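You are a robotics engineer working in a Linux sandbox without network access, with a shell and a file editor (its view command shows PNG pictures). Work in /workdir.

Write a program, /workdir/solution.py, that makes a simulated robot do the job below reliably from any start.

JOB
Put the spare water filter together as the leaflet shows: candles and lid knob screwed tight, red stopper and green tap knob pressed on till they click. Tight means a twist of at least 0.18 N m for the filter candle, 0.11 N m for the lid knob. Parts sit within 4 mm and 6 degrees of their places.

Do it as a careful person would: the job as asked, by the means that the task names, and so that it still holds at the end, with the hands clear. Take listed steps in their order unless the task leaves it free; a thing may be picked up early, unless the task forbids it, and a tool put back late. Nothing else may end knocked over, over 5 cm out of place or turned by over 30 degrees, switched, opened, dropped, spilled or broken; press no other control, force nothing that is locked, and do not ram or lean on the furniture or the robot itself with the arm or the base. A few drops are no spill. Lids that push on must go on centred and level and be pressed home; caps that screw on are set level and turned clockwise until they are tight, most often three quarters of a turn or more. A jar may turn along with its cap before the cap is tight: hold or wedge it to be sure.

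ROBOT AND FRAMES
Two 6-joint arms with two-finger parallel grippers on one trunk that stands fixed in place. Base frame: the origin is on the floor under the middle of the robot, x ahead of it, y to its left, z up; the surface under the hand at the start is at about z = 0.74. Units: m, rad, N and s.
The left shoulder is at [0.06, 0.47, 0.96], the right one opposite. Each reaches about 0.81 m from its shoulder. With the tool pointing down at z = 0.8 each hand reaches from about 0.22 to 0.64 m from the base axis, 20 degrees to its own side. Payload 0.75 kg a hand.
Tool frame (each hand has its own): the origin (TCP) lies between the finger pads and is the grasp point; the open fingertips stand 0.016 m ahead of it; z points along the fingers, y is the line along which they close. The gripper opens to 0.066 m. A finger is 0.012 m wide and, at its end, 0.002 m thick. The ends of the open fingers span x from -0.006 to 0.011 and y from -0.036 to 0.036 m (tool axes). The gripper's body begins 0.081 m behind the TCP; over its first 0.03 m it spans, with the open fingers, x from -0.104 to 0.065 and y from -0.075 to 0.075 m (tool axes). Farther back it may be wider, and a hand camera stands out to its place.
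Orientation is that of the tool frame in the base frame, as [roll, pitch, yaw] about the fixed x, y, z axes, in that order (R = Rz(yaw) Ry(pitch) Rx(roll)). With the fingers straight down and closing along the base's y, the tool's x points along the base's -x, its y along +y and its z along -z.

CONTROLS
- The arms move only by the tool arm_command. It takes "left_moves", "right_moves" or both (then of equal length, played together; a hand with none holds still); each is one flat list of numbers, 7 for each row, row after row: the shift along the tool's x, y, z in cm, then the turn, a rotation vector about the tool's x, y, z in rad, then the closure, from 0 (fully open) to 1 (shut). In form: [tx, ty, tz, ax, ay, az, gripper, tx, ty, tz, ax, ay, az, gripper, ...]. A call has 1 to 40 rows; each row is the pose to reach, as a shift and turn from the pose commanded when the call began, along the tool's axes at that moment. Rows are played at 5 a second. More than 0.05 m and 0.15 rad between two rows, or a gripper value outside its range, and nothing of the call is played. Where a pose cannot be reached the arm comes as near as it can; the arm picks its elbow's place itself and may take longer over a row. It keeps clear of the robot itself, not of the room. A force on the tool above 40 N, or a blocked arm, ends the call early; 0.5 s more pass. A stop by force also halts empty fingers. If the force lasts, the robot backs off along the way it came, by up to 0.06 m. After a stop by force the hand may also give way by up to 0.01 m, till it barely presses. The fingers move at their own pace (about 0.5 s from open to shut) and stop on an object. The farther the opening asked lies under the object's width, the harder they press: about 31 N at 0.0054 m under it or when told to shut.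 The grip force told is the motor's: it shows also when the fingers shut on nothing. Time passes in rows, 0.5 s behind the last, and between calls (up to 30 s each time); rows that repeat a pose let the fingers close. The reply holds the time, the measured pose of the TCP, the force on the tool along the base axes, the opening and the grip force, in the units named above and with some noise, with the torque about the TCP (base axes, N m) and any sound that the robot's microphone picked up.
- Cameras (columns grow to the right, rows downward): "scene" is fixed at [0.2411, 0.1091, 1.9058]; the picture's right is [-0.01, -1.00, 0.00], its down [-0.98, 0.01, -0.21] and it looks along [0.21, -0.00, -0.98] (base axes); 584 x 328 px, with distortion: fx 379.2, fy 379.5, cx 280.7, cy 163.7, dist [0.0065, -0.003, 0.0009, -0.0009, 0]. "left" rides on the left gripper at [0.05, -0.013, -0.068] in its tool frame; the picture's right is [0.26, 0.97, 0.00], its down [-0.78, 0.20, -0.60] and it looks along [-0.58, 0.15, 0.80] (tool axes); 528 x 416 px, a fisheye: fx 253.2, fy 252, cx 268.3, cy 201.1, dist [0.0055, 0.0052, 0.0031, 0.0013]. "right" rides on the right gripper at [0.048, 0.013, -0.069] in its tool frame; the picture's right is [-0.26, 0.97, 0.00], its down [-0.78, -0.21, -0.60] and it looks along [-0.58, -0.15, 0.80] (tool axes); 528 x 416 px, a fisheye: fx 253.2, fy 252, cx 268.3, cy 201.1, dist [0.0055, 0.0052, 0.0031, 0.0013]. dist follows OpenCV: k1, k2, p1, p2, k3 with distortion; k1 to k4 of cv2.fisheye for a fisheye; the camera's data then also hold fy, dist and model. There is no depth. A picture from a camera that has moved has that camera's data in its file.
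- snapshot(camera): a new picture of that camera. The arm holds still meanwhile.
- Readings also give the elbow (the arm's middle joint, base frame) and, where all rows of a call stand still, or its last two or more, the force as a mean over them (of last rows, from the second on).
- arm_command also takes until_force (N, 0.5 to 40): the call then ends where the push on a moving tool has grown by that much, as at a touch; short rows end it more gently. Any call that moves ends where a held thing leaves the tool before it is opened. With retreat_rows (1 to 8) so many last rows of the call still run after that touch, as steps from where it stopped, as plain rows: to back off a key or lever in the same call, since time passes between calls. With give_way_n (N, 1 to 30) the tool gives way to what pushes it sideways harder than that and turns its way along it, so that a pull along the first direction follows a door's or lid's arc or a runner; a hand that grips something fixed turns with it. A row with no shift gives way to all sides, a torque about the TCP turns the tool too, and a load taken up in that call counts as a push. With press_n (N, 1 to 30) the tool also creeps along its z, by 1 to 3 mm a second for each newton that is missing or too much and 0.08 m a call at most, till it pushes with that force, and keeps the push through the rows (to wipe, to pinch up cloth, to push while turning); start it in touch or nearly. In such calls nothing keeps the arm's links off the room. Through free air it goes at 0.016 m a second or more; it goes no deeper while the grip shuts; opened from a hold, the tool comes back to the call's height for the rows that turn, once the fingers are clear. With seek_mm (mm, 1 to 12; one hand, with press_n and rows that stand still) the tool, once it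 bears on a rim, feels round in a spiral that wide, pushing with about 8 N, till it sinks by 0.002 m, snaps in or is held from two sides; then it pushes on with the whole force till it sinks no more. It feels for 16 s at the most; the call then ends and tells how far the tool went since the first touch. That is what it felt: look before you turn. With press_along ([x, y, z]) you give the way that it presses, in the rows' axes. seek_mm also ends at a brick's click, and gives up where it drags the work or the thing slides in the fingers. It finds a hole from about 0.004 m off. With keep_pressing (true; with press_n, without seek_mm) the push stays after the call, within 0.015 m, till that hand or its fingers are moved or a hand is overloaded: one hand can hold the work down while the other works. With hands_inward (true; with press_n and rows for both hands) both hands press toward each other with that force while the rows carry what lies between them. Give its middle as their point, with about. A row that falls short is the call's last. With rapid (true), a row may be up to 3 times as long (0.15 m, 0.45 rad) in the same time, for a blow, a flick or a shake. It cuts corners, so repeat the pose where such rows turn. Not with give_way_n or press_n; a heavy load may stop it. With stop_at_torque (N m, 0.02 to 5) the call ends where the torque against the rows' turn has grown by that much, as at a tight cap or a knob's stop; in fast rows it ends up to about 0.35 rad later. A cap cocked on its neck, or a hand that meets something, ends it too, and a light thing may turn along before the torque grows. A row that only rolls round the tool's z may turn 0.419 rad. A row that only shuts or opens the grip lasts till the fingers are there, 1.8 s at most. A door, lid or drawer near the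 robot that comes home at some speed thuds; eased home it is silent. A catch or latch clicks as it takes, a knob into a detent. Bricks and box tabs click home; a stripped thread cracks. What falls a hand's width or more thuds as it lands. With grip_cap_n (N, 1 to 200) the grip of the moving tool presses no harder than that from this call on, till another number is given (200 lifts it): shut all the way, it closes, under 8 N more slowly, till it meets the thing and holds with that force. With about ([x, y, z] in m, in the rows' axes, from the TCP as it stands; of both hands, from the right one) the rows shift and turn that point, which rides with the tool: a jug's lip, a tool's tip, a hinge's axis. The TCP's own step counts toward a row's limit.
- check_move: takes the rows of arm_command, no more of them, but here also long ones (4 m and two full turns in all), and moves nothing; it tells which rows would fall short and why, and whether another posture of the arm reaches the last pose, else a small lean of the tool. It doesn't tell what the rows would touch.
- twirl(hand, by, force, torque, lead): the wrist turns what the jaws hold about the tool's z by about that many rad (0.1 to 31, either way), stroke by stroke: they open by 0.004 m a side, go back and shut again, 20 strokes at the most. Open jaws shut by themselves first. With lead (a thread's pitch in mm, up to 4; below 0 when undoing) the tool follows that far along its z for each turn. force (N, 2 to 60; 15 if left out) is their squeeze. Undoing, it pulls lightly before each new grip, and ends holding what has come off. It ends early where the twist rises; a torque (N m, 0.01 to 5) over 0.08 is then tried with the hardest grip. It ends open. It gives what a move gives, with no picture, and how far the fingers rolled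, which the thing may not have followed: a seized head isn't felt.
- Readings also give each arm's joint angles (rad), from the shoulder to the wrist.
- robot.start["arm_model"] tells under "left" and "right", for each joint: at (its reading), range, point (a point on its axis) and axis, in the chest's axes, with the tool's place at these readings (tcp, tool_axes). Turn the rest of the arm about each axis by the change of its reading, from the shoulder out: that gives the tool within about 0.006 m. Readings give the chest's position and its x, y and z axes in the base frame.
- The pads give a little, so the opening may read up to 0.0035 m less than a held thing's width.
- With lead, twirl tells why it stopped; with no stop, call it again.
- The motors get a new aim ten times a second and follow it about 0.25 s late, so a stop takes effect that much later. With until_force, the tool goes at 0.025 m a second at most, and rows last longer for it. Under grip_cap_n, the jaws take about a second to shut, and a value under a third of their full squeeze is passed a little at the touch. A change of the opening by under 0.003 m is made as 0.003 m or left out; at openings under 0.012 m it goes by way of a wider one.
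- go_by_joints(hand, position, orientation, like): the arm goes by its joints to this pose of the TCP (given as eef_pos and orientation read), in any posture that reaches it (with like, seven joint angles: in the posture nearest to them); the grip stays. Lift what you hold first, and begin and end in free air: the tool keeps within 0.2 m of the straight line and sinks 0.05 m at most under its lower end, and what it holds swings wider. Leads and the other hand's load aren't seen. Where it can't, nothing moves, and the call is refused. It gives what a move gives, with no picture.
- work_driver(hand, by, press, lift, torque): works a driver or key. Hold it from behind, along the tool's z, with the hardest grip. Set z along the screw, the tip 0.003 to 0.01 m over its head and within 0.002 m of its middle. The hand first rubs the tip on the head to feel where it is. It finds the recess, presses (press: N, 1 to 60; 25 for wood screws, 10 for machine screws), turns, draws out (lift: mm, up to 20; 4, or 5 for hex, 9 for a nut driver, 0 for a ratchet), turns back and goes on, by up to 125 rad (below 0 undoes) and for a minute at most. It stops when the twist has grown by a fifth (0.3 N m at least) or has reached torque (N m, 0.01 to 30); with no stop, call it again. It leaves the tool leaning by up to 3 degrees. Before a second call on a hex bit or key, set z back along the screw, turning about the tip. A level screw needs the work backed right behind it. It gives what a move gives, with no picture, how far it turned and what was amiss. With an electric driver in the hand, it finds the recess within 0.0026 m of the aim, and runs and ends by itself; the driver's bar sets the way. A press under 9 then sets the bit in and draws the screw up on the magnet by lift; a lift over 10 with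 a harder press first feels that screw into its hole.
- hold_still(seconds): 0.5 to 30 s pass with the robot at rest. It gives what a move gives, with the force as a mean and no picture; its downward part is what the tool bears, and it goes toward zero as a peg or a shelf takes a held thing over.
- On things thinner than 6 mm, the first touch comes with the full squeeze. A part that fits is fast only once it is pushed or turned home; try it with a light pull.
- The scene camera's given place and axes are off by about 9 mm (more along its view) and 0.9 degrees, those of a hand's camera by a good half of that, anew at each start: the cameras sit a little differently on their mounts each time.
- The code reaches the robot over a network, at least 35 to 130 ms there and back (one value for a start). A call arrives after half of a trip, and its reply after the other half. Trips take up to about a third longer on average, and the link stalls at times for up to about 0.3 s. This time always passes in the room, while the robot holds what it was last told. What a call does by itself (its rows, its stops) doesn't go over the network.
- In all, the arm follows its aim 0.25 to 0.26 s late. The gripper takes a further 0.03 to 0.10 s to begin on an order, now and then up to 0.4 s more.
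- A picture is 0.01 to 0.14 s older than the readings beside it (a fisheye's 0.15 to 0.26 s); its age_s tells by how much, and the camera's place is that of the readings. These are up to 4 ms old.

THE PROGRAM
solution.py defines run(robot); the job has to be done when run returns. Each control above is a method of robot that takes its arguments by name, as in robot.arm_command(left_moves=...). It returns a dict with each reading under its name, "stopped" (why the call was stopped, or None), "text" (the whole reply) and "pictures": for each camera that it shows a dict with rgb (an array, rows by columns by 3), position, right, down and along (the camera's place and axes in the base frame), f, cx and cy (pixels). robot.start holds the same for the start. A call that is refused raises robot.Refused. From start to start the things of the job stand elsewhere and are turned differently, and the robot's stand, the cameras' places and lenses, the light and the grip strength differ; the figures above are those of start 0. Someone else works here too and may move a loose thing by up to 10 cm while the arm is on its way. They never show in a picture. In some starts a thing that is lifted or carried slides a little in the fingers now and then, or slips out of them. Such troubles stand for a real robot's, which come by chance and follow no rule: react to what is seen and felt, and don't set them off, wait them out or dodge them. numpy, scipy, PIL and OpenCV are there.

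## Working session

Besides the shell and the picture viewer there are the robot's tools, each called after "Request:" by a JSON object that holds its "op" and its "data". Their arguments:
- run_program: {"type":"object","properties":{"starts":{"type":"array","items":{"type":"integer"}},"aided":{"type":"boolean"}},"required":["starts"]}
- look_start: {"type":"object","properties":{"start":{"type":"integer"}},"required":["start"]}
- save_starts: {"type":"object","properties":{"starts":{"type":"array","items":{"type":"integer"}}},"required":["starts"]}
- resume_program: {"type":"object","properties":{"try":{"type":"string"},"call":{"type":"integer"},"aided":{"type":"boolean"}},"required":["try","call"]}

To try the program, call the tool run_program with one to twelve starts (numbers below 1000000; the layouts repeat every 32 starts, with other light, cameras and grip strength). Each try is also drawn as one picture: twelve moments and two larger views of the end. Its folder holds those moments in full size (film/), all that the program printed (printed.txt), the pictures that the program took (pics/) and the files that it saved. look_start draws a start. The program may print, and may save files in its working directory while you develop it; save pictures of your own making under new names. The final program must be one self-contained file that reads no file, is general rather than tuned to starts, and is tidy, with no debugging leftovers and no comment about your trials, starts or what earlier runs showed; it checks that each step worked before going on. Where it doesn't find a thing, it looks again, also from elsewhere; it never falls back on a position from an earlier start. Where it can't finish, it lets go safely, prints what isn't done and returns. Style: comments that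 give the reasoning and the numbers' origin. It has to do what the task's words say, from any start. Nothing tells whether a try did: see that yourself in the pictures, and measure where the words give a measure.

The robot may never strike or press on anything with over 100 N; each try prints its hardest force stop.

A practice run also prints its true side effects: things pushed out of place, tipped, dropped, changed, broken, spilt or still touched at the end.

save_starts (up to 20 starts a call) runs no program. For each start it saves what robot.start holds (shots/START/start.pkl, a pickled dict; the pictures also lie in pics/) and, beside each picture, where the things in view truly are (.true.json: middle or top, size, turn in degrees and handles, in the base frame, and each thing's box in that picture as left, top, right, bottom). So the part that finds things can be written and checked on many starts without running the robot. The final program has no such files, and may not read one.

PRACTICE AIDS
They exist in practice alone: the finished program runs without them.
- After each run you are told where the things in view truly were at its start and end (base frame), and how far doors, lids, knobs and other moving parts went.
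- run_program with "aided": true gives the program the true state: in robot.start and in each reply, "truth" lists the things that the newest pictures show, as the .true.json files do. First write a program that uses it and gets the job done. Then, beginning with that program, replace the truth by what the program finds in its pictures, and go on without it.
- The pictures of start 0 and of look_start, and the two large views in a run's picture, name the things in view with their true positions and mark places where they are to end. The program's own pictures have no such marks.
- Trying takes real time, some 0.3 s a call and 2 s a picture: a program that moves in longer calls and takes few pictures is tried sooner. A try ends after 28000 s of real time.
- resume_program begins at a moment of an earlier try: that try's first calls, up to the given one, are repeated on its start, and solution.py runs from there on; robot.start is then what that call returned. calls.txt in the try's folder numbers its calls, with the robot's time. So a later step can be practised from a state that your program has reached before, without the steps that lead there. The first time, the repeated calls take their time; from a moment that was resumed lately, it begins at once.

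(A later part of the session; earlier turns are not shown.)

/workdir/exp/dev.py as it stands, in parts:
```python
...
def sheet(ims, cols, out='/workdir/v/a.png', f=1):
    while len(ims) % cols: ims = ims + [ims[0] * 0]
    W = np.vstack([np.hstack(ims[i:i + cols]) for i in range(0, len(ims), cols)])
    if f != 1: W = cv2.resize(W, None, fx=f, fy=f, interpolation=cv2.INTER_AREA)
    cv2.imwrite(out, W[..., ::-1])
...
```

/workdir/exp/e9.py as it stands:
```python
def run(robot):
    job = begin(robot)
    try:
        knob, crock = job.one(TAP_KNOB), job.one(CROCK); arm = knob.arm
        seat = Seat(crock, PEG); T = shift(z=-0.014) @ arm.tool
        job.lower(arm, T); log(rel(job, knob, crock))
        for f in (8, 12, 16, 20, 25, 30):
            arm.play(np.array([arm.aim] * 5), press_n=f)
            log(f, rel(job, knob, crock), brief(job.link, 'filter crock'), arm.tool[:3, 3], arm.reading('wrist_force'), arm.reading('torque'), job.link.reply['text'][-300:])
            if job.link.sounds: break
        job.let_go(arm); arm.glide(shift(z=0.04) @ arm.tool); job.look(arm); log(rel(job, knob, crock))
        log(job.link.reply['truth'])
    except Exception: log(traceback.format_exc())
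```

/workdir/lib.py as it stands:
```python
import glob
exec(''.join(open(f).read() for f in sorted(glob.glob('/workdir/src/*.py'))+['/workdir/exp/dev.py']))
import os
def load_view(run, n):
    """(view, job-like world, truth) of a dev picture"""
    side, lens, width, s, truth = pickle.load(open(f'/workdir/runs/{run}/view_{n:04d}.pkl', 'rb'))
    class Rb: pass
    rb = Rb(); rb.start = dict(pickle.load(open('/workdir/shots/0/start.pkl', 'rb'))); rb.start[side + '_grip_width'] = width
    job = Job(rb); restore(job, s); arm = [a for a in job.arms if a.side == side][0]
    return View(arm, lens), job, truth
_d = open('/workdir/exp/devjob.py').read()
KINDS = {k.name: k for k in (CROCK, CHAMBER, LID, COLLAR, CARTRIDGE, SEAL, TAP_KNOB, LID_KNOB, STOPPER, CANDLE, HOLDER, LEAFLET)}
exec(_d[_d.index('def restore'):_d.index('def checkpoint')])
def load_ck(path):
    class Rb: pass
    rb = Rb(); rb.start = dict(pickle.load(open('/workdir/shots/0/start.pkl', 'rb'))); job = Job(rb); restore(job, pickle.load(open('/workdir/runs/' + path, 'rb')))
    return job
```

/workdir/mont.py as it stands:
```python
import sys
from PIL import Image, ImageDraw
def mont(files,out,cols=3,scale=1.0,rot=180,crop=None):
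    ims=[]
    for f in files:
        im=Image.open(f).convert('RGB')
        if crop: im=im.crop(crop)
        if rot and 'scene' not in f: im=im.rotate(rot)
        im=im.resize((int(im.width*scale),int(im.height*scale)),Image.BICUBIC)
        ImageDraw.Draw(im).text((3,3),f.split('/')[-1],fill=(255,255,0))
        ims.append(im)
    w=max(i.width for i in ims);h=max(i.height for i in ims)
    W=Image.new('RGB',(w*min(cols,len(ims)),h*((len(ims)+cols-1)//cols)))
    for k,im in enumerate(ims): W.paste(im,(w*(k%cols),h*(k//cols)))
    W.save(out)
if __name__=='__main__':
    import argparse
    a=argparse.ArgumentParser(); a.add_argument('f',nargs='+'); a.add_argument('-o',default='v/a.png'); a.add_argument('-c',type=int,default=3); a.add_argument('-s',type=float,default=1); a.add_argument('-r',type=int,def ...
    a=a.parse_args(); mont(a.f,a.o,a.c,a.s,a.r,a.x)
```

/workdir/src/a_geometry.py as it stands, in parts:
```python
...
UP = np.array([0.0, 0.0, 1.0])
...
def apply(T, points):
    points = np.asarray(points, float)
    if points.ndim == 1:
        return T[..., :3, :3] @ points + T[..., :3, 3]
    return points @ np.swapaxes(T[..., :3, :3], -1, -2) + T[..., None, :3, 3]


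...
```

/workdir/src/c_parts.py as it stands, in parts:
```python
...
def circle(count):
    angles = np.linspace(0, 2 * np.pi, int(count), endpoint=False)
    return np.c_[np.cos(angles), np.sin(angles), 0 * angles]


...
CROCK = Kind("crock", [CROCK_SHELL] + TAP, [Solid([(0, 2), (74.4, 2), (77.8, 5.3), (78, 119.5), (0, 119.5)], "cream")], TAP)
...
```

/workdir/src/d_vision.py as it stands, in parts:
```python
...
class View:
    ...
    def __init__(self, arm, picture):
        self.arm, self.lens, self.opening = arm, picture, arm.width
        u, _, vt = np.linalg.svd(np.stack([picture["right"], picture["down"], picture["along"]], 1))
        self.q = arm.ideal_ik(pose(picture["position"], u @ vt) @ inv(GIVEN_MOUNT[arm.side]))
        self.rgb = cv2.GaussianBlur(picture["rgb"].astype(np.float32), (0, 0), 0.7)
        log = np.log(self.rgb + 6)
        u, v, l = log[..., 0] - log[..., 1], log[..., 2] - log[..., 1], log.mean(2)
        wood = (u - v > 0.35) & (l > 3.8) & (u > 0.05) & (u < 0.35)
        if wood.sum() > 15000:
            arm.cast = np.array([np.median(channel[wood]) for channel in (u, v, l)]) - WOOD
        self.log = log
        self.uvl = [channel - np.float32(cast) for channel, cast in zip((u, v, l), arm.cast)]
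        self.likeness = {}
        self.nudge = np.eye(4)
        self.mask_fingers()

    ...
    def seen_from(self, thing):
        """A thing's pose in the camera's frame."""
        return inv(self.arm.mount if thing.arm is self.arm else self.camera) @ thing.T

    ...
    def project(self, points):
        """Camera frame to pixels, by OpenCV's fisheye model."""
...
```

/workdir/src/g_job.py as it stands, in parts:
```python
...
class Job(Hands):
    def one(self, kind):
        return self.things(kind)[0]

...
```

```bash
cd /workdir
grep -v "until_force" runs/017_start3/log.txt | sed -n '/CHECKPOINT cleared/,$p' | cut -c1-330
```

```text
[189] CHECKPOINT cleared t=289
[189]  drag_leg right [-0.1161 -0.0165  0.    ] (0s)
[194]   saw crock 1.3 1.6 0.0 yaw 0.0 score 0.68 moved 0.4/0.1
[200]  lower -1.1 F [-0.5, 0.4, 1.2] (2s)
[205]  take crock width 6.0 tool miss [ 0.6 -1.8  0.9] (19s)
[223]   saw crock 0.8 1.4 -0.3 yaw 0.8 score 0.56 moved 3.0/1.2
[223]   saw crock 0.7 1.4 -0.5 yaw 0.8 score 0.56 moved 0.2/0.1
[223] CHECKPOINT drawn t=333
[223]  next_move tap knob right lean 5 -> crock [ 0.411 -0.059  0.796] (0s)
[233]   saw crock 0.2 1.2 0.0 yaw 1.0 score 0.54 moved 0.8/0.2
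[233]    STACK crock [ 0.29   -0.0556  0.74  ] 87.0 0
[239]   saw tap knob 1.7 1.7 -0.5 score 0.58 moved 0.5/0.2
[241]  lower -0.3 F [0.8, 0.4, 1.2] (1s)
[243]  take tap knob width 22.5 tool miss [1.  0.7 0.7] (11s)
[248]   saw held tap knob 2.2 0.8 -0.1 tilt 0/1 score 0.60 moved 0.9/0.4
[248]   saw crock 0.8 1.2 -0.4 yaw 0.8 score 0.52 moved 0.8/0.3
[260]   saw held tap knob 1.5 1.6 0.0 tilt 1/1 score 0.58 moved 0.1/0.4
[260]   saw crock 1.2 1.2 -0.5 yaw 0.7 score 0.48 moved 0.4/0.4
[268]   saw held tap knob 1.3 0.6 -0.5 tilt 0/1 score 0.56 moved 0.0/0.1
[268]   saw crock 1.3 1.6 -0.8 yaw 0.6 score 0.45 moved 0.5/0.2
[279]  lower 3.5 F [-2.2, -3.1, -0.2] (7s)
[279]       held tap knob 1.7 1.2 0.2 | tap knob in crock: [   0.9 -120.1   67. ] foot [0.797, 0.817] tilt 0 yaw -4.0/87.0
[279]      spring 2 [414.8521 -59.1105 814.643 ] [-2.2, -3.1, -0.2] [0.05, -0.07, -0.01] w 22.3
[280]      spring 4 [415.1514 -58.9083 814.558 ] [1.3, 0.9, 1.7] [-0.04, 0.08, 0.01] w 22.3
[281]      spring 6 [415.2446 -58.8905 814.4687] [0.2, 1.4, 5.8] [-0.04, 0.09, 0.01] w 22.3
[282]      spring 8 [415.3439 -58.7898 814.4688] [-1.9, -1.8, 6.1] [0.06, 0.02, -0.03] w 22.3
[283]      spring 10 [415.345  -58.8905 814.4686] [-0.2, 0.7, 7.6] [0.0, -0.01, 0.05] w 22.3
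[284]      spring 12 [415.4454 -58.8893 814.3832] [1.7, 0.8, 12.7] [-0.09, 0.09, 0.01] w 22.3
[285]      spring 14 [415.3429 -58.8847 814.3801] [-2.4, -1.2, 10.5] [0.05, -0.01, -0.02] w 22.3
[286]      spring 16 [415.3488 -59.0965 814.3563] [-1.9, -2.1, 13.3] [0.06, -0.07, -0.01] w 22.3
[287]    >> arm_command {} heard: snap
[287] snap True
[287]    height 0.0012298305509588214
[287]    STACK crock [ 0.29   -0.0556  0.74  ] 87.0 0 | tap knob [   0.9 -120.1   66. ] yaw -4.0 tilt 0
[292]    STACK crock [ 0.29   -0.0556  0.74  ] 87.0 0 | tap knob [  -0.1 -120.1   66. ] yaw -4.0 tilt 0
[292] CHECKPOINT tap t=400
[292]  next_move cartridge left lean 0 -> crock [ 0.291 -0.054  0.746] (0s)
[307]   saw crock 0.9 1.3 -0.4 yaw 1.0 score 0.65 moved 0.7/0.6
[307]    STACK crock [ 0.29   -0.0556  0.74  ] 87.0 0 | tap knob [  -0.1 -120.1   66. ] yaw -4.0 tilt 0
[314]   saw cartridge -1.2 2.2 0.5 score 0.82 moved 0.4/0.3
[316]  lower -0.6 F [1.3, 0.4, 1.5] (1s)
[319]  take cartridge width 41.6 tool miss [-0.1  0.4 -0.7] (14s)
[328]   saw held cartridge 1.6 1.9 0.1 tilt 4/1 score 0.28 moved 2.3/3.8
[328]   saw crock 1.6 2.0 -0.1 yaw 1.0 score 0.44 moved 1.0/0.1
[340]   saw held cartridge 2.4 2.1 -0.5 tilt 1/4 score 0.28 moved 0.4/0.9
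[340]   saw crock 1.7 2.1 -0.1 yaw 1.0 score 0.36 moved 0.2/0.0
[348]   saw held cartridge 3.1 1.9 -0.5 tilt 1/5 score 0.29 moved 0.3/0.9
[348]   saw crock 1.7 2.0 -0.0 yaw 1.0 score 0.30 moved 0.1/0.0
[358]    STACK crock [ 0.29   -0.0556  0.74  ] 87.0 0 | mineral cartridge [-0.4  0.  74. ] yaw 103.0 tilt 5 | tap knob [  -0.1 -120.1   66. ] yaw -4.0 tilt 0
[368]  lower 20.7 F [-1.6, 4.7, -1.5] (2s)
[368]       held cartridge 1.3 2.4 -0.3 tilt 1/1 | cartridge in crock: [-0.4  0.  60. ] foot [0.762, 0.839] tilt 1 yaw 105.0/87.0
[368]    height 0.014734390255810581
[368]    STACK crock [ 0.29   -0.0556  0.74  ] 87.0 0 | mineral cartridge [-0.4  0.  60. ] yaw 105.0 tilt 1 | tap knob [  -0.1 -120.1   66. ] yaw -4.0 tilt 0
[373]    STACK crock [ 0.29   -0.0556  0.74  ] 87.0 0 | mineral cartridge [-0.4  0.  60. ] yaw 105.0 tilt 0 | tap knob [  -0.1 -120.1   66. ] yaw -4.0 tilt 0
[373] CHECKPOINT cartridge t=488
[373]  next_move collar left lean 0 -> crock [ 0.292 -0.054  0.852] (0s)
[383]   saw crock 0.8 1.1 -1.6 yaw -0.0 score 0.67 moved 2.0/1.0
[383]    STACK crock [ 0.29   -0.0556  0.74  ] 87.0 0 | mineral cartridge [-0.4  0.  60. ] yaw 105.0 tilt 0 | tap knob [  -0.1 -120.1   66. ] yaw -4.0 tilt 0
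[391]   saw collar -1.4 2.9 0.3 score 0.71 moved 1.0/0.2
[396]  lower -0.7 F [-2.4, 2.3, 1.1] (2s)
[398]  take collar width 14.0 tool miss [ 0.9 -0.  -0. ] (18s)
[404]   saw held collar 2.4 2.3 0.1 score 0.70 moved 4.6/0.6
[404]   saw crock 0.9 1.1 -0.4 yaw -0.0 score 0.60 moved 1.3/0.1
[412]   saw held collar 1.5 1.5 0.0 tilt 0/1 score 0.71 moved 0.3/0.3
[412]   saw crock 0.8 1.1 -0.1 yaw -0.0 score 0.57 moved 0.3/0.1
[417]   saw held collar 2.2 1.4 -0.3 score 0.67 moved 0.1/0.2
[417]   saw crock 1.1 1.1 0.0 yaw -0.0 score 0.50 moved 0.3/0.1
[417]    STACK crock [ 0.29   -0.0556  0.74  ] 87.0 0 | mineral cartridge [-0.4  0.  60. ] yaw 105.0 tilt 0 | filter collar [ -0.5   2.  138. ] yaw 140.0 tilt 0 | tap knob [  -0.1 -120.1   66. ] yaw -4.0 tilt 0
[429]  lower 6.6 F [0.5, -1.1, 5.9] (6s)
[429]       held collar 2.2 1.6 -0.7 tilt 0/1 | collar in crock: [ -1.4   1.  123. ] foot [0.852, 0.874] tilt 1 yaw 139.0/87.0
[429]    height 0.0005796990651227851
[429]    STACK crock [ 0.29   -0.0556  0.74  ] 87.0 0 | mineral cartridge [-0.4  0.  60. ] yaw 105.0 tilt 0 | filter collar [ -1.4   1.  123. ] yaw 139.0 tilt 1 | tap knob [  -0.1 -120.1   66. ] yaw -4.0 tilt 0
[434]    STACK crock [ 0.29   -0.0556  0.74  ] 87.0 0 | mineral cartridge [-0.4  0.  60. ] yaw 105.0 tilt 0 | filter collar [ -1.4   1.  122. ] yaw 139.0 tilt 0 | tap knob [  -0.1 -120.1   66. ] yaw -4.0 tilt 0
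[434] CHECKPOINT collar t=550
[446]   saw upper chamber 2.0 1.7 1.1 yaw 90.5 score 0.65 moved 0.5/0.2
[446] turn 0.6391635937477225
[446]   saw upper chamber 2.0 1.7 1.2 yaw 0.4 score 0.67 moved 0.1/0.3
[446]  next_move upper chamber right lean 0 -> collar [ 0.291 -0.055  0.862] (0s)
[457]   saw collar 0.7 0.9 0.5 score 0.67 moved 2.1/0.3
[457]    STACK crock [ 0.29   -0.0556  0.74  ] 87.0 0 | mineral cartridge [-0.4  0.  60. ] yaw 105.0 tilt 0 | filter collar [ -1.4   1.  122. ] yaw 139.0 tilt 0 | tap knob [  -0.1 -120.1   66. ] yaw -4.0 tilt 0
[465]   saw upper chamber 2.1 2.1 1.6 yaw 0.4 score 0.61 moved 0.5/0.1
[468]  lower -4.0 F [1.9, 0.9, 1.4] (2s)
[471]  take upper chamber width 3.5 tool miss [0.9 1.6 0.7] (18s)
[479]   saw held upper chamber 1.7 1.2 2.2 yaw 0.4 tilt 1/1 score 0.62 moved 3.6/2.7
[479]   saw collar 1.2 1.0 0.8 score 0.49 moved 0.6/0.0
[490]   saw held upper chamber 1.5 1.4 1.4 yaw 0.9 score 0.66 moved 0.3/0.4
[490]   saw collar 1.1 0.7 1.0 score 0.59 moved 0.4/0.0
[502]   saw held upper chamber 1.1 1.1 1.6 yaw 0.9 tilt 1/1 score 0.67 moved 0.2/0.1
[502]   saw collar 1.5 0.7 1.3 score 0.63 moved 0.4/0.0
[502]    STACK crock [ 0.29   -0.0556  0.74  ] 87.0 0 | mineral cartridge [-0.4  0.  60. ] yaw 105.0 tilt 0 | filter collar [ -1.4   1.  122. ] yaw 139.0 tilt 0 | upper chamber [ -1.4   1.  188. ] yaw 86.0 tilt 1 | tap knob [  -0.1 -120.1   66. ] yaw -4.0 tilt 0
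[510]  lower 6.3 F [0.2, -1.6, -1.2] (6s)
[510]       held upper chamber 1.6 1.3 1.7 yaw 0.1 | upper chamber in crock: [ -2.4   0.9 169. ] foot [0.862, 0.957] tilt 0 yaw 87.0/87.0
[510]    height 4.712347240032333e-05
[510]    STACK crock [ 0.29   -0.0556  0.74  ] 87.0 0 | mineral cartridge [-0.4  0.  60. ] yaw 105.0 tilt 0 | filter collar [ -1.4   1.  122. ] yaw 139.0 tilt 0 | upper chamber [ -2.4   0.9 169. ] yaw 87.0 tilt 0 | tap knob [  -0.1 -120.1   66. ] yaw -4.0 tilt 0
[515]    STACK crock [ 0.29   -0.0556  0.74  ] 87.0 0 | mineral cartridge [-0.4  0.  60. ] yaw 105.0 tilt 0 | filter collar [ -1.4   1.  122. ] yaw 139.0 tilt 0 | upper chamber [ -3.4   0.9 169. ] yaw 87.0 tilt 0 | tap knob [  -0.1 -120.1   66. ] yaw -4.0 tilt 0
[515] CHECKPOINT chamber t=640
[515]  next_move stopper right lean 7 -> None [ 0.568 -0.348  0.752] (1s)
[522]   saw stopper 2.3 1.3 -0.3 tilt 97/97 score 0.62 moved 0.7/0.2
[524]  lower -0.5 F [2.2, 0.8, 1.5] (1s)
[526]  take stopper width 12.4 tool miss [ 0.1 -0.5  0.8] (16s)
[534]   saw held stopper 3.6 2.6 -0.8 tilt 95/97 score 0.42 moved 0.8/2.4
[546]  lower 0.4 F [1.4, -0.1, 1.8] (4s)
[546]       held stopper 3.4 2.0 -1.0 tilt 97/99 | stopper in holder: [-12. 246.  10.] foot [0.734, 0.767] tilt 99 yaw -152.0/-90.0
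[547]  set_down  (38s)
[547]  next_move stopper right lean 47 -> holder [ 0.323 -0.386  0.751] (1s)
[554]   saw stopper 3.1 4.0 0.2 tilt 97/97 score 0.67 moved 2.1/1.5
[560]  lower -1.0 F [-2.1, -0.3, 1.2] (2s)
[565]  take stopper width 12.2 tool miss [ 2.4  0.1 -0.2] (23s)
[572]   saw held stopper 2.7 1.5 -1.4 tilt 2/1 score 0.38 moved 0.9/2.2
[572]   saw holder 2.0 -0.7 1.0 yaw 0.2 score 0.00 moved 0.0/0.0
[578]   saw held stopper 2.6 0.6 -1.1 tilt 1/2 score 0.40 moved 0.3/1.0
[578]   saw holder 2.0 -0.7 1.0 yaw 0.2 score 0.00 moved 0.0/0.0
[584]   saw held stopper 2.7 1.2 -1.6 tilt 0/3 score 0.40 moved 0.2/0.3
[584]   saw holder 2.0 -0.7 1.0 yaw 0.2 score 0.19 moved 0.0/0.0
[589]  lower 0.1 F [0.6, 0.3, -2.8] (2s)
[589]       held stopper 3.2 0.5 -1.4 tilt 0/2 | stopper in holder: [ 2. -1. 32.] foot [0.75, 0.793] tilt 2 yaw -79.0/-91.0
[590]  set_down  (34s)
[590]  next_move stopper right lean 5 -> upper chamber [ 0.255 -0.054  0.863] (0s)
[603]   saw upper chamber 0.8 1.0 1.1 yaw 0.2 score 0.76 moved 2.1/0.5
[603]    STACK crock [ 0.29   -0.0556  0.74  ] 87.0 0 | mineral cartridge [-0.4  0.  60. ] yaw 105.0 tilt 0 | filter collar [ -1.4   1.  122. ] yaw 139.0 tilt 0 | upper chamber [ -3.4   0.9 169. ] yaw 87.0 tilt 0 | tap knob [  -0.1 -120.1   66. ] yaw -4.0 tilt 0
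[609]   saw stopper 2.9 1.6 -0.0 score 0.50 moved 1.9/0.4
[612]  lower 0.4 F [-0.1, 0.7, 2.4] (1s)
[614]  take stopper width 12.4 tool miss [-1.3  2.8 -1.5] (12s)
[620]   saw held stopper 2.2 -0.1 -0.4 tilt 3/1 score 0.32 moved 1.7/3.0
[620]   saw upper chamber 0.8 1.0 1.1 yaw 0.2 score 0.63 moved 0.0/0.2
[632]   saw held stopper 2.3 -0.6 -0.1 tilt 0/4 score 0.30 moved 0.1/0.4
[632]   saw upper chamber 0.9 1.0 1.1 yaw 0.2 score 0.59 moved 0.1/0.1
[635]   saw held stopper 2.1 -0.1 -0.1 tilt 0/4 score 0.28 moved 0.0/0.1
[635]   saw upper chamber 1.1 0.9 1.3 yaw 0.2 score 0.61 moved 0.3/0.0
[635]    STACK crock [ 0.29   -0.0556  0.74  ] 87.0 0 | mineral cartridge [-0.4  0.  60. ] yaw 105.0 tilt 0 | filter collar [ -1.4   1.  122. ] yaw 139.0 tilt 0 | upper chamber [ -3.4   0.9 169. ] yaw 87.0 tilt 0 | tap knob [  -0.1 -120.1   66. ] yaw -4.0 tilt 0 | blanking stopper [ -2.4  38.  160. ] yaw -33.0 tilt 4
[643]  lower 9.6 F [-1.2, -0.7, 5.7] (7s)
[643]       held stopper 2.1 -1.1 -0.8 tilt 1/3 | stopper in crock: [ -2.2  36.  148. ] foot [0.866, 0.909] tilt 3 yaw -33.0/87.0
[643]      spring 2 [258.1006 -56.3407 905.2974] [-1.2, -0.7, 5.7] [0.01, -0.01, 0.01] w 12.4
[644]      spring 4 [258.1008 -56.3409 905.3975] [-0.3, -0.1, 2.9] [0.06, -0.09, 0.02] w 12.4
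[645]      spring 6 [257.9942 -56.5294 905.4039] [0.2, 0.0, 4.0] [0.06, -0.01, -0.02] w 12.4
[646]      spring 8 [258.0947 -56.5292 905.3036] [1.1, 1.8, 7.7] [-0.07, 0.05, -0.01] w 12.4
[647]      spring 10 [257.9952 -56.6297 905.3035] [0.9, 2.1, 8.7] [0.0, -0.03, 0.03] w 12.4
[648]      spring 12 [258.0938 -56.8248 905.2002] [0.4, 2.3, 9.9] [0.03, 0.04, -0.01] w 12.4
[649]      spring 14 [258.0923 -56.9212 905.1036] [1.1, 1.1, 11.4] [0.07, -0.08, -0.04] w 12.4
[650]      spring 16 [257.9921 -57.0209 905.0027] [-0.4, 0.3, 12.1] [0.1, 0.01, 0.01] w 12.4
[651]      spring 18 [257.9919 -57.0207 904.9027] [0.1, 2.6, 16.3] [-0.04, 0.07, -0.01] w 12.4
[652]      spring 20 [257.9931 -57.1212 904.9023] [-1.1, 0.6, 16.3] [0.14, -0.04, -0.04] w 12.4
[653]      spring 22 [258.0936 -57.1211 904.802 ] [-0.5, 2.2, 19.6] [-0.01, 0.08, -0.02] w 12.4
[654]    >> arm_command {} heard: snap
[654] snap True
[654]    height 0.0021809431184279804
[654]    STACK crock [ 0.29   -0.0556  0.74  ] 87.0 0 | mineral cartridge [-0.4  0.  60. ] yaw 105.0 tilt 0 | filter collar [ -1.4   1.  122. ] yaw 139.0 tilt 0 | upper chamber [ -3.4   0.9 169. ] yaw 87.0 tilt 0 | tap knob [  -0.1 -120.1   66. ] yaw -4.0 tilt 0 | blanking stopper [ -3.3  36.9 146. ] yaw -32.0 tilt 2
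[659]    STACK crock [ 0.29   -0.0556  0.74  ] 87.0 0 | mineral cartridge [-0.4  0.  60. ] yaw 105.0 tilt 0 | filter collar [ -2.4   0.9 122. ] yaw 141.0 tilt 0 | upper chamber [ -3.4   0.9 169. ] yaw 97.0 tilt 0 | tap knob [  -0.1 -120.1   66. ] yaw -4.0 tilt 0 | blanking stopper [ -9.3  36.6 146. ] yaw -22.0 tilt 0
[659] CHECKPOINT stopper t=809
[659]  next_move seal right lean 10 -> upper chamber [ 0.301 -0.089  0.867] (0s)
[670]   saw upper chamber 0.5 1.0 1.0 yaw 0.0 score 0.74 moved 0.7/9.8
[670]    STACK crock [ 0.29   -0.0556  0.74  ] 87.0 0 | mineral cartridge [-0.4  0.  60. ] yaw 105.0 tilt 0 | filter collar [ -2.4   0.9 122. ] yaw 141.0 tilt 0 | upper chamber [ -3.4   0.9 169. ] yaw 97.0 tilt 0 | tap knob [  -0.1 -120.1   66. ] yaw -4.0 tilt 0 | blanking stopper [ -9.3  36.6 146. ] yaw -22.0 tilt 0
[677]   saw seal 4.3 1.3 0.6 score 0.46 moved 0.7/0.2
[682]  lower 0.3 F [-0.4, -0.2, 0.8] (2s)
[687] Traceback (most recent call last):
  File "solution.py", line 1793, in run
    step(job); checkpoint(job, name)
    ~~~~^^^^^
  File "solution.py", line 1788, in <lambda>
    ('seal0', lambda j: s_seal(j, 0)), ('seal1', lambda j: s_seal(j, 1)), ('candleset', lambda j: s_candle_set(j, 0))]
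                        ~~~~~~^^^^^^
  File "solution.py", line 1784, in s_seal
    def s_seal(job, k): leave(job, *plain(job, SEAL, Seat(job.one(CHAMBER), SOCKETS[k] @ shift(z=-0.0025)), 0.008))
                                    ~~~~~^^^^^^^^^^^^^^^^^^^^^^^^^^^^^^^^^^^^^^^^^^^^^^^^^^^^^^^^^^^^^^^^^^^^^^^^^
  File "solution.py", line 1773, in plain
    t = [t for t in job.things(kind) if not t.fitted][0]; arm, seat = fetch(job, t, seat, depth + 0.025)
                                                                      ~~~~~^^^^^^^^^^^^^^^^^^^^^^^^^^^^^
  File "solution.py", line 1762, in fetch
    job.take(arm, thing, tool); return arm, job.bring(arm, seat, height)
    ~~~~~~~~^^^^^^^^^^^^^^^^^^
  File "solution.py", line 1719, in g
    t = time.time(); r = f(self, *a, **k); log(f' {name} {show(self, r, *a, **k)} ({time.time() - t:.0f}s)'); return r
                         ~^^^^^^^^^^^^^^^
  File "solution.py", line 1487, in take
    raise Mishap(f"the fingers did not close on the {thing.name}")
<run_path>.Mishap: the fingers did not close on the seal
```

```bash
cd /workdir && grep -v "until_force" runs/017_start13/log.txt | sed -n '/CHECKPOINT cleared/,$p' | grep -v '^    \|File' | cut -c1-260; echo; for s in 0 10; do echo == $s; grep -v '^    \|File' runs/017_start$s/log.txt | tail -22 | cut -c1-260; done
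```

```text
[178] CHECKPOINT cleared t=257
[178]  drag_leg right [-0.1943 -0.0296 -0.    ] (0s)
[185]   saw crock -1.7 -3.9 0.4 yaw -0.1 score 0.69 moved 0.7/0.4
[190]  lower -7.3 F [-3.1, -2.4, -1.0] (2s)
[195]  take crock width 6.5 tool miss [-0.2  0.9 -0.1] (20s)
[215]   saw crock -1.8 -2.8 -0.3 yaw -0.4 score 0.59 moved 3.6/2.9
[215]   saw crock -2.0 -2.9 -0.5 yaw -0.4 score 0.58 moved 0.3/0.0
[215] CHECKPOINT drawn t=301
[215]  next_move tap knob right lean 5 -> crock [ 0.224 -0.07   0.795] (0s)
[225]   saw crock -73.0 -2.0 -0.5 yaw -0.4 score 0.42 moved 1.0/0.3
[225]    STACK crock [ 0.418  -0.0729  0.74  ] -92.0 0
[231]   saw tap knob -3.6 -3.9 -0.7 score 0.69 moved 0.7/0.2
[235]  lower -0.3 F [1.5, -0.8, 1.4] (2s)
[240]  take tap knob width 22.6 tool miss [ 0.1 -3.5  0.7] (17s)
[246]   saw held tap knob -0.6 -3.6 -1.3 tilt 2/1 score 0.66 moved 1.4/2.1
[246]   saw crock -73.0 -2.0 -0.5 yaw -0.4 score 0.01 moved 0.0/0.0
[257]   saw held tap knob -1.1 -3.4 -0.7 tilt 1/3 score 0.66 moved 0.2/0.8
[257]   saw crock -73.0 -2.0 -0.5 yaw -0.4 score -0.04 moved 0.0/0.0
[266]   saw held tap knob -0.3 -3.1 -1.5 tilt 1/3 score 0.65 moved 0.0/0.2
[266]   saw crock -73.0 -2.0 -0.5 yaw -0.4 score -0.04 moved 0.0/0.0
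[270]  lower 0.6 F [0.9, 0.7, 1.9] (2s)
[270]       held tap knob -0.4 -2.8 -0.9 tilt 0/2 | tap knob in crock: [   0.8 -193.1   65. ] foot [0.795, 0.816] tilt 2 yaw -167.0/-92.0
[270]      spring 2 [228.0746 -69.9945 810.8965] [0.9, 0.7, 1.9] [-0.08, 0.02, 0.0] w 22.6
[271]      spring 4 [227.4576 -71.2719 807.3076] [-0.8, -1.2, -0.1] [0.07, 0.02, -0.03] w 22.6
[272]      spring 6 [227.4897 -72.3182 802.4058] [0.6, 0.0, 1.4] [-0.08, 0.01, -0.04] w 22.6
[273]      spring 8 [227.4314 -73.7584 795.7181] [-0.7, 0.8, 1.2] [-0.11, 0.05, 0.01] w 22.6
[274]      spring 10 [227.8187 -73.7728 789.1137] [0.2, 1.2, 0.9] [-0.09, 0.04, 0.01] w 22.6
[275]      spring 12 [227.3131 -75.284  780.2203] [-0.1, 0.5, 0.9] [-0.07, 0.06, -0.01] w 22.6
[276]      spring 14 [227.1482 -75.859  770.5145] [-2.3, -0.4, 3.1] [0.03, -0.43, -0.07] w 22.6
[277]      spring 16 [223.1226 -74.3299 762.1559] [-1.0, 1.2, 3.6] [-0.04, -0.32, -0.04] w 22.6
[278]      spring 18 [222.3262 -74.4249 760.8681] [-2.5, -1.8, 7.6] [0.07, -1.16, -0.12] w 22.6
[279]      spring 20 [221.8147 -74.9127 759.9702] [-3.5, 0.3, 9.0] [0.07, -1.04, -0.07] w 22.6
[280]      spring 22 [221.713  -74.911  759.8708] [-1.1, 0.4, 4.2] [0.04, -0.36, -0.04] w 22.6
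[281]      spring 24 [221.5106 -75.0088 759.7713] [-0.8, 1.1, 3.0] [-0.07, 0.01, 0.0] w 22.6
[282]      spring 26 [221.3037 -75.0175 759.6659] [-4.0, -1.1, 9.3] [0.17, -1.05, -0.07] w 22.6
[283]      spring 28 [221.1002 -75.1154 759.5658] [-3.0, -0.2, 8.7] [0.04, -0.82, -0.07] w 22.6
[284]      spring 30 [221.0145 -75.1166 759.5732] [-1.2, 1.2, 3.3] [-0.06, 0.09, -0.04] w 22.6
[285]      spring 32 [220.9098 -75.2203 759.4697] [-1.3, 1.9, 5.0] [-0.07, 0.13, -0.04] w 22.6
[286]      spring 34 [220.8091 -75.2199 759.4701] [-3.2, 1.1, 8.5] [-0.02, -0.21, 0.01] w 22.6
[287]      spring 36 [220.8075 -75.2187 759.37  ] [-1.0, 0.7, 5.0] [-0.02, 0.13, 0.0] w 22.6
[288]      spring 38 [220.7073 -75.2182 759.3707] [-1.5, 1.6, 5.0] [-0.05, 0.17, -0.05] w 22.6
[289] snap False
[289]    height -0.05192692212129779
[289]    STACK crock [ 0.418  -0.0729  0.74  ] -92.0 0
[291]    >> arm_command {} heard: thud
[294]    STACK crock [ 0.418  -0.0729  0.74  ] -92.0 0
[294] CHECKPOINT tap t=381
[294]  next_move cartridge left lean 10 -> crock [ 0.345 -0.075  0.747] (0s)
[309]   saw crock -73.0 -2.0 -0.5 yaw -0.4 score 0.01 moved 0.0/0.0
[309]    STACK crock [ 0.418  -0.0729  0.74  ] -92.0 0
[318]   saw cartridge 1.4 -3.5 0.3 score 0.81 moved 0.2/0.4
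[324]  lower -0.8 F [0.1, -0.2, 1.5] (4s)
[326]  take cartridge width 41.9 tool miss [-0.1  0.  -0.9] (25s)
[329]    >> arm_command {} stops so far: 1, the hardest at 40 N | stopped in row 8 (left hand): the force on the tool passed its limit at 40 N (the readings are from after the stop)
[329] Traceback (most recent call last):
<run_path>.Mishap: the left arm was stopped: stopped in row 8 (left hand): the force on the tool passed its limit at 40 N (the readings are from after the stop); the commanded pose is now the measured one


== 0
[64] CHECKPOINT survey t=104
[64]  next_move seal right lean 20 -> None [ 0.34 -0.26  0.74] (0s)
[71]   saw seal -1.1 3.7 0.2 score 0.56 moved 1.0/0.2
[78]  lower -3.0 F [-3.6, -5.6, 2.1] (2s)
[81] Traceback (most recent call last):
<run_path>.Mishap: the fingers did not close on the seal

== 10
[85]    >> arm_command {'until_force': 4} stopped in row 2 (left hand): 
[87]    >> arm_command {'until_force': 4} stopped in row 1 (left hand): 
[87]  lower 1.7 F [-0.2, 1.6, 0.5] (4s)
[87]       held lid knob -4.3 4.5 0.2 | lid knob in crock: [ 80.5 155.2  11. ] foot [0.74, 0.762] tilt 0 yaw -179.0/83.0
[88]  set_down  (16s)
[88] CHECKPOINT cleared t=147
[88]  drag_leg right [-0.1239 -0.033   0.    ] (0s)
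[95]   saw crock -1.2 2.8 -0.7 yaw 1.3 score 0.78 moved 1.3/1.1
[99]  lower -2.7 F [-3.4, -3.0, 1.3] (1s)
[101]  take crock width 6.2 tool miss [ 1.6 -2.9 -1. ] (14s)
[118]   saw crock -0.5 2.2 -0.4 yaw 0.8 score 0.69 moved 4.5/3.8
[118]   saw crock -0.5 2.1 -0.6 yaw 0.7 score 0.68 moved 0.3/0.1
[118] CHECKPOINT drawn t=191
[118]  next_move tap knob right lean 0 -> crock [ 0.443 -0.094  0.796] (0s)
[129]   saw crock -0.5 2.5 -2.3 yaw 0.6 score 0.54 moved 1.7/0.6
[129]    STACK crock [ 0.3244 -0.0765  0.74  ] 80.0 0
[136]   saw tap knob -0.3 2.4 -0.0 score 0.73 moved 2.1/0.1
[138]  lower 0.1 F [0.9, 0.5, 1.2] (1s)
[143]    >> arm_command {} stops so far: 1, the hardest at 40 N | stopped in row 1 (right hand): the force on the tool passed its limit at 40 N (the readings are from after the stop)
[144] Traceback (most recent call last):
<run_path>.Mishap: the fingers did not close on the tap knob
```

```bash
cd /workdir && ls runs/017_start13/view_02[0-3]* runs/017_start3/view_0[23]*; python3 - <<'E'
exec(open('lib.py').read())
import glob
for f in sorted(glob.glob('runs/017_start13/view_02[0-3]*')):
    side,lens,w,s,truth=pickle.load(open(f,'rb')); print(f[-8:-4],[(t['centre'],t['yaw']) for t in truth if t['name']=='filter crock'], lens['position'])
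ims=[]
for n in [int(f[-8:-4]) for f in sorted(glob.glob('runs/017_start3/view_0[23]*'))]:
    v,job,tr_=load_view('017_start3',n)
    if n in (217,223,228,233,301,302,303,307,373,378,383):
        c=job.one(CROCK); p=v.project(apply(v.seen_from(c),[0,0,0.015])).astype(int); x,y=np.clip(p,60,[468,356])
        im=v.lens['rgb'][y-60:y+60,x-60:x+60]; im=cv2.resize((255*np.clip(im/np.percentile(im,97),0,1)**0.6).astype(np.uint8),None,fx=3.3,fy=3.3,interpolation=cv2.INTER_CUBIC)
        for z in (0.007,0.022):
            for q in v.project(apply(v.seen_from(c),circle(8)*0.005+UP*z)): cv2.circle(im,tuple(((q-[x-60,y-60]+0.5)*3.3).astype(int)),1,(0,255,0) if z<0.01 else (255,0,0),-1)
        cv2.putText(im,str(n),(5,20),0,0.6,(255,255,0)); ims.append(im)
sheet(ims,4)
E
sed -n 214,226p runs/017_start13/calls.txt
```

```text
runs/017_start13/view_0210.pkl
runs/017_start13/view_0215.pkl
runs/017_start13/view_0220.pkl
runs/017_start13/view_0225.pkl
runs/017_start13/view_0231.pkl
runs/017_start3/view_0217.pkl
runs/017_start3/view_0223.pkl
runs/017_start3/view_0228.pkl
runs/017_start3/view_0233.pkl
runs/017_start3/view_0239.pkl
runs/017_start3/view_0248.pkl
runs/017_start3/view_0260.pkl
runs/017_start3/view_0268.pkl
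runs/017_start3/view_0292.pkl
runs/017_start3/view_0302.pkl
runs/017_start3/view_0307.pkl
runs/017_start3/view_0314.pkl
runs/017_start3/view_0328.pkl
runs/017_start3/view_0340.pkl
runs/017_start3/view_0348.pkl
runs/017_start3/view_0373.pkl
runs/017_start3/view_0378.pkl
runs/017_start3/view_0383.pkl
runs/017_start3/view_0391.pkl
0210 [([0.32, -0.071, 0.8], -92.0)] [ 0.3048 -0.0897  1.0606]
0215 [([0.32, -0.071, 0.8], -92.0)] [ 0.4201 -0.0931  1.038 ]
0220 [([0.32, -0.071, 0.8], -92.0)] [ 0.2181 -0.0376  1.0035]
0225 [([0.392, -0.072, 0.8], -92.0)] [ 0.2881 -0.1288  0.987 ]
0231 [([0.392, -0.072, 0.8], -92.0)] [ 0.2608 -0.5137  0.8775]
214 301.0 s arm_command
215 301.1 s snapshot
216 304.2 s arm_command
217 305.0 s arm_command
218 305.9 s arm_command
219 306.8 s arm_command
220 306.8 s snapshot
221 309.3 s arm_command
222 310.1 s arm_command
223 311.0 s arm_command
224 311.8 s arm_command
225 311.8 s snapshot
226 315.4 s arm_command
```

View /workdir/v/a.png

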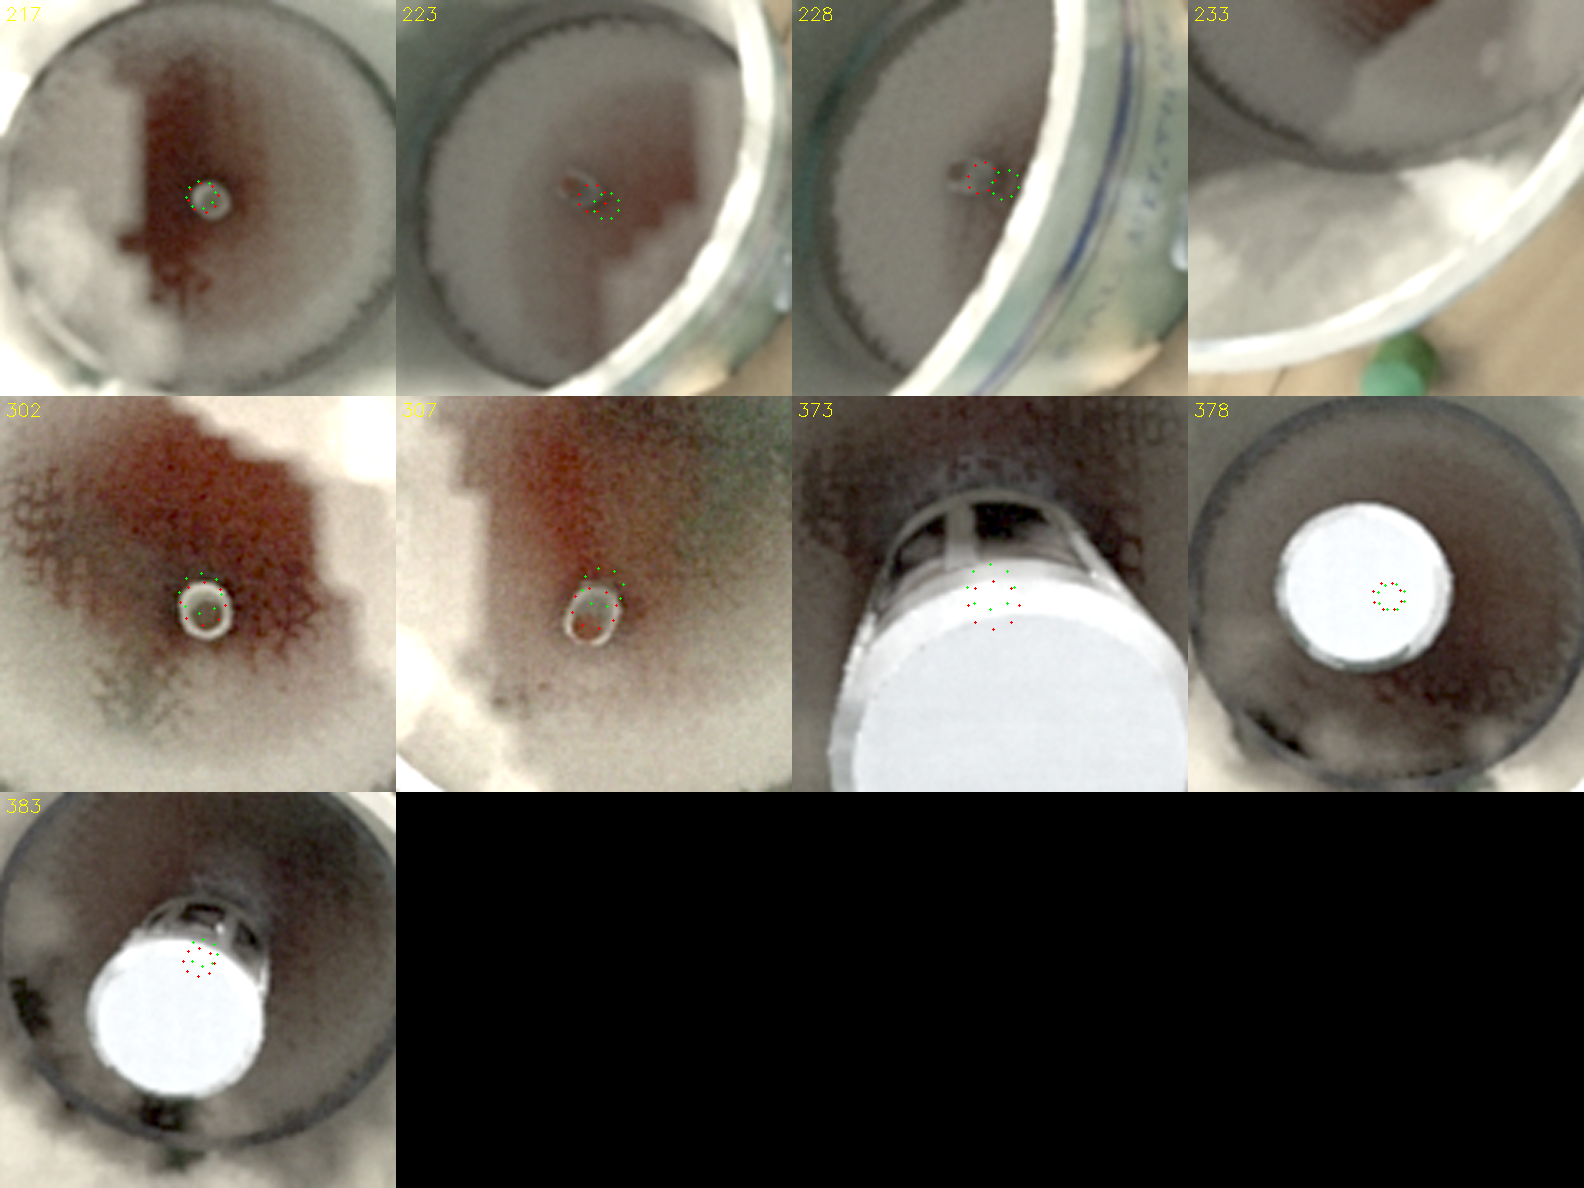

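```bash
cd /workdir && python3 mont.py runs/017_start3/v_0{328,404,479,572,620,677}.jpg -o v/a.png -c 3 -s 0.75
```

```text
(no output)
```

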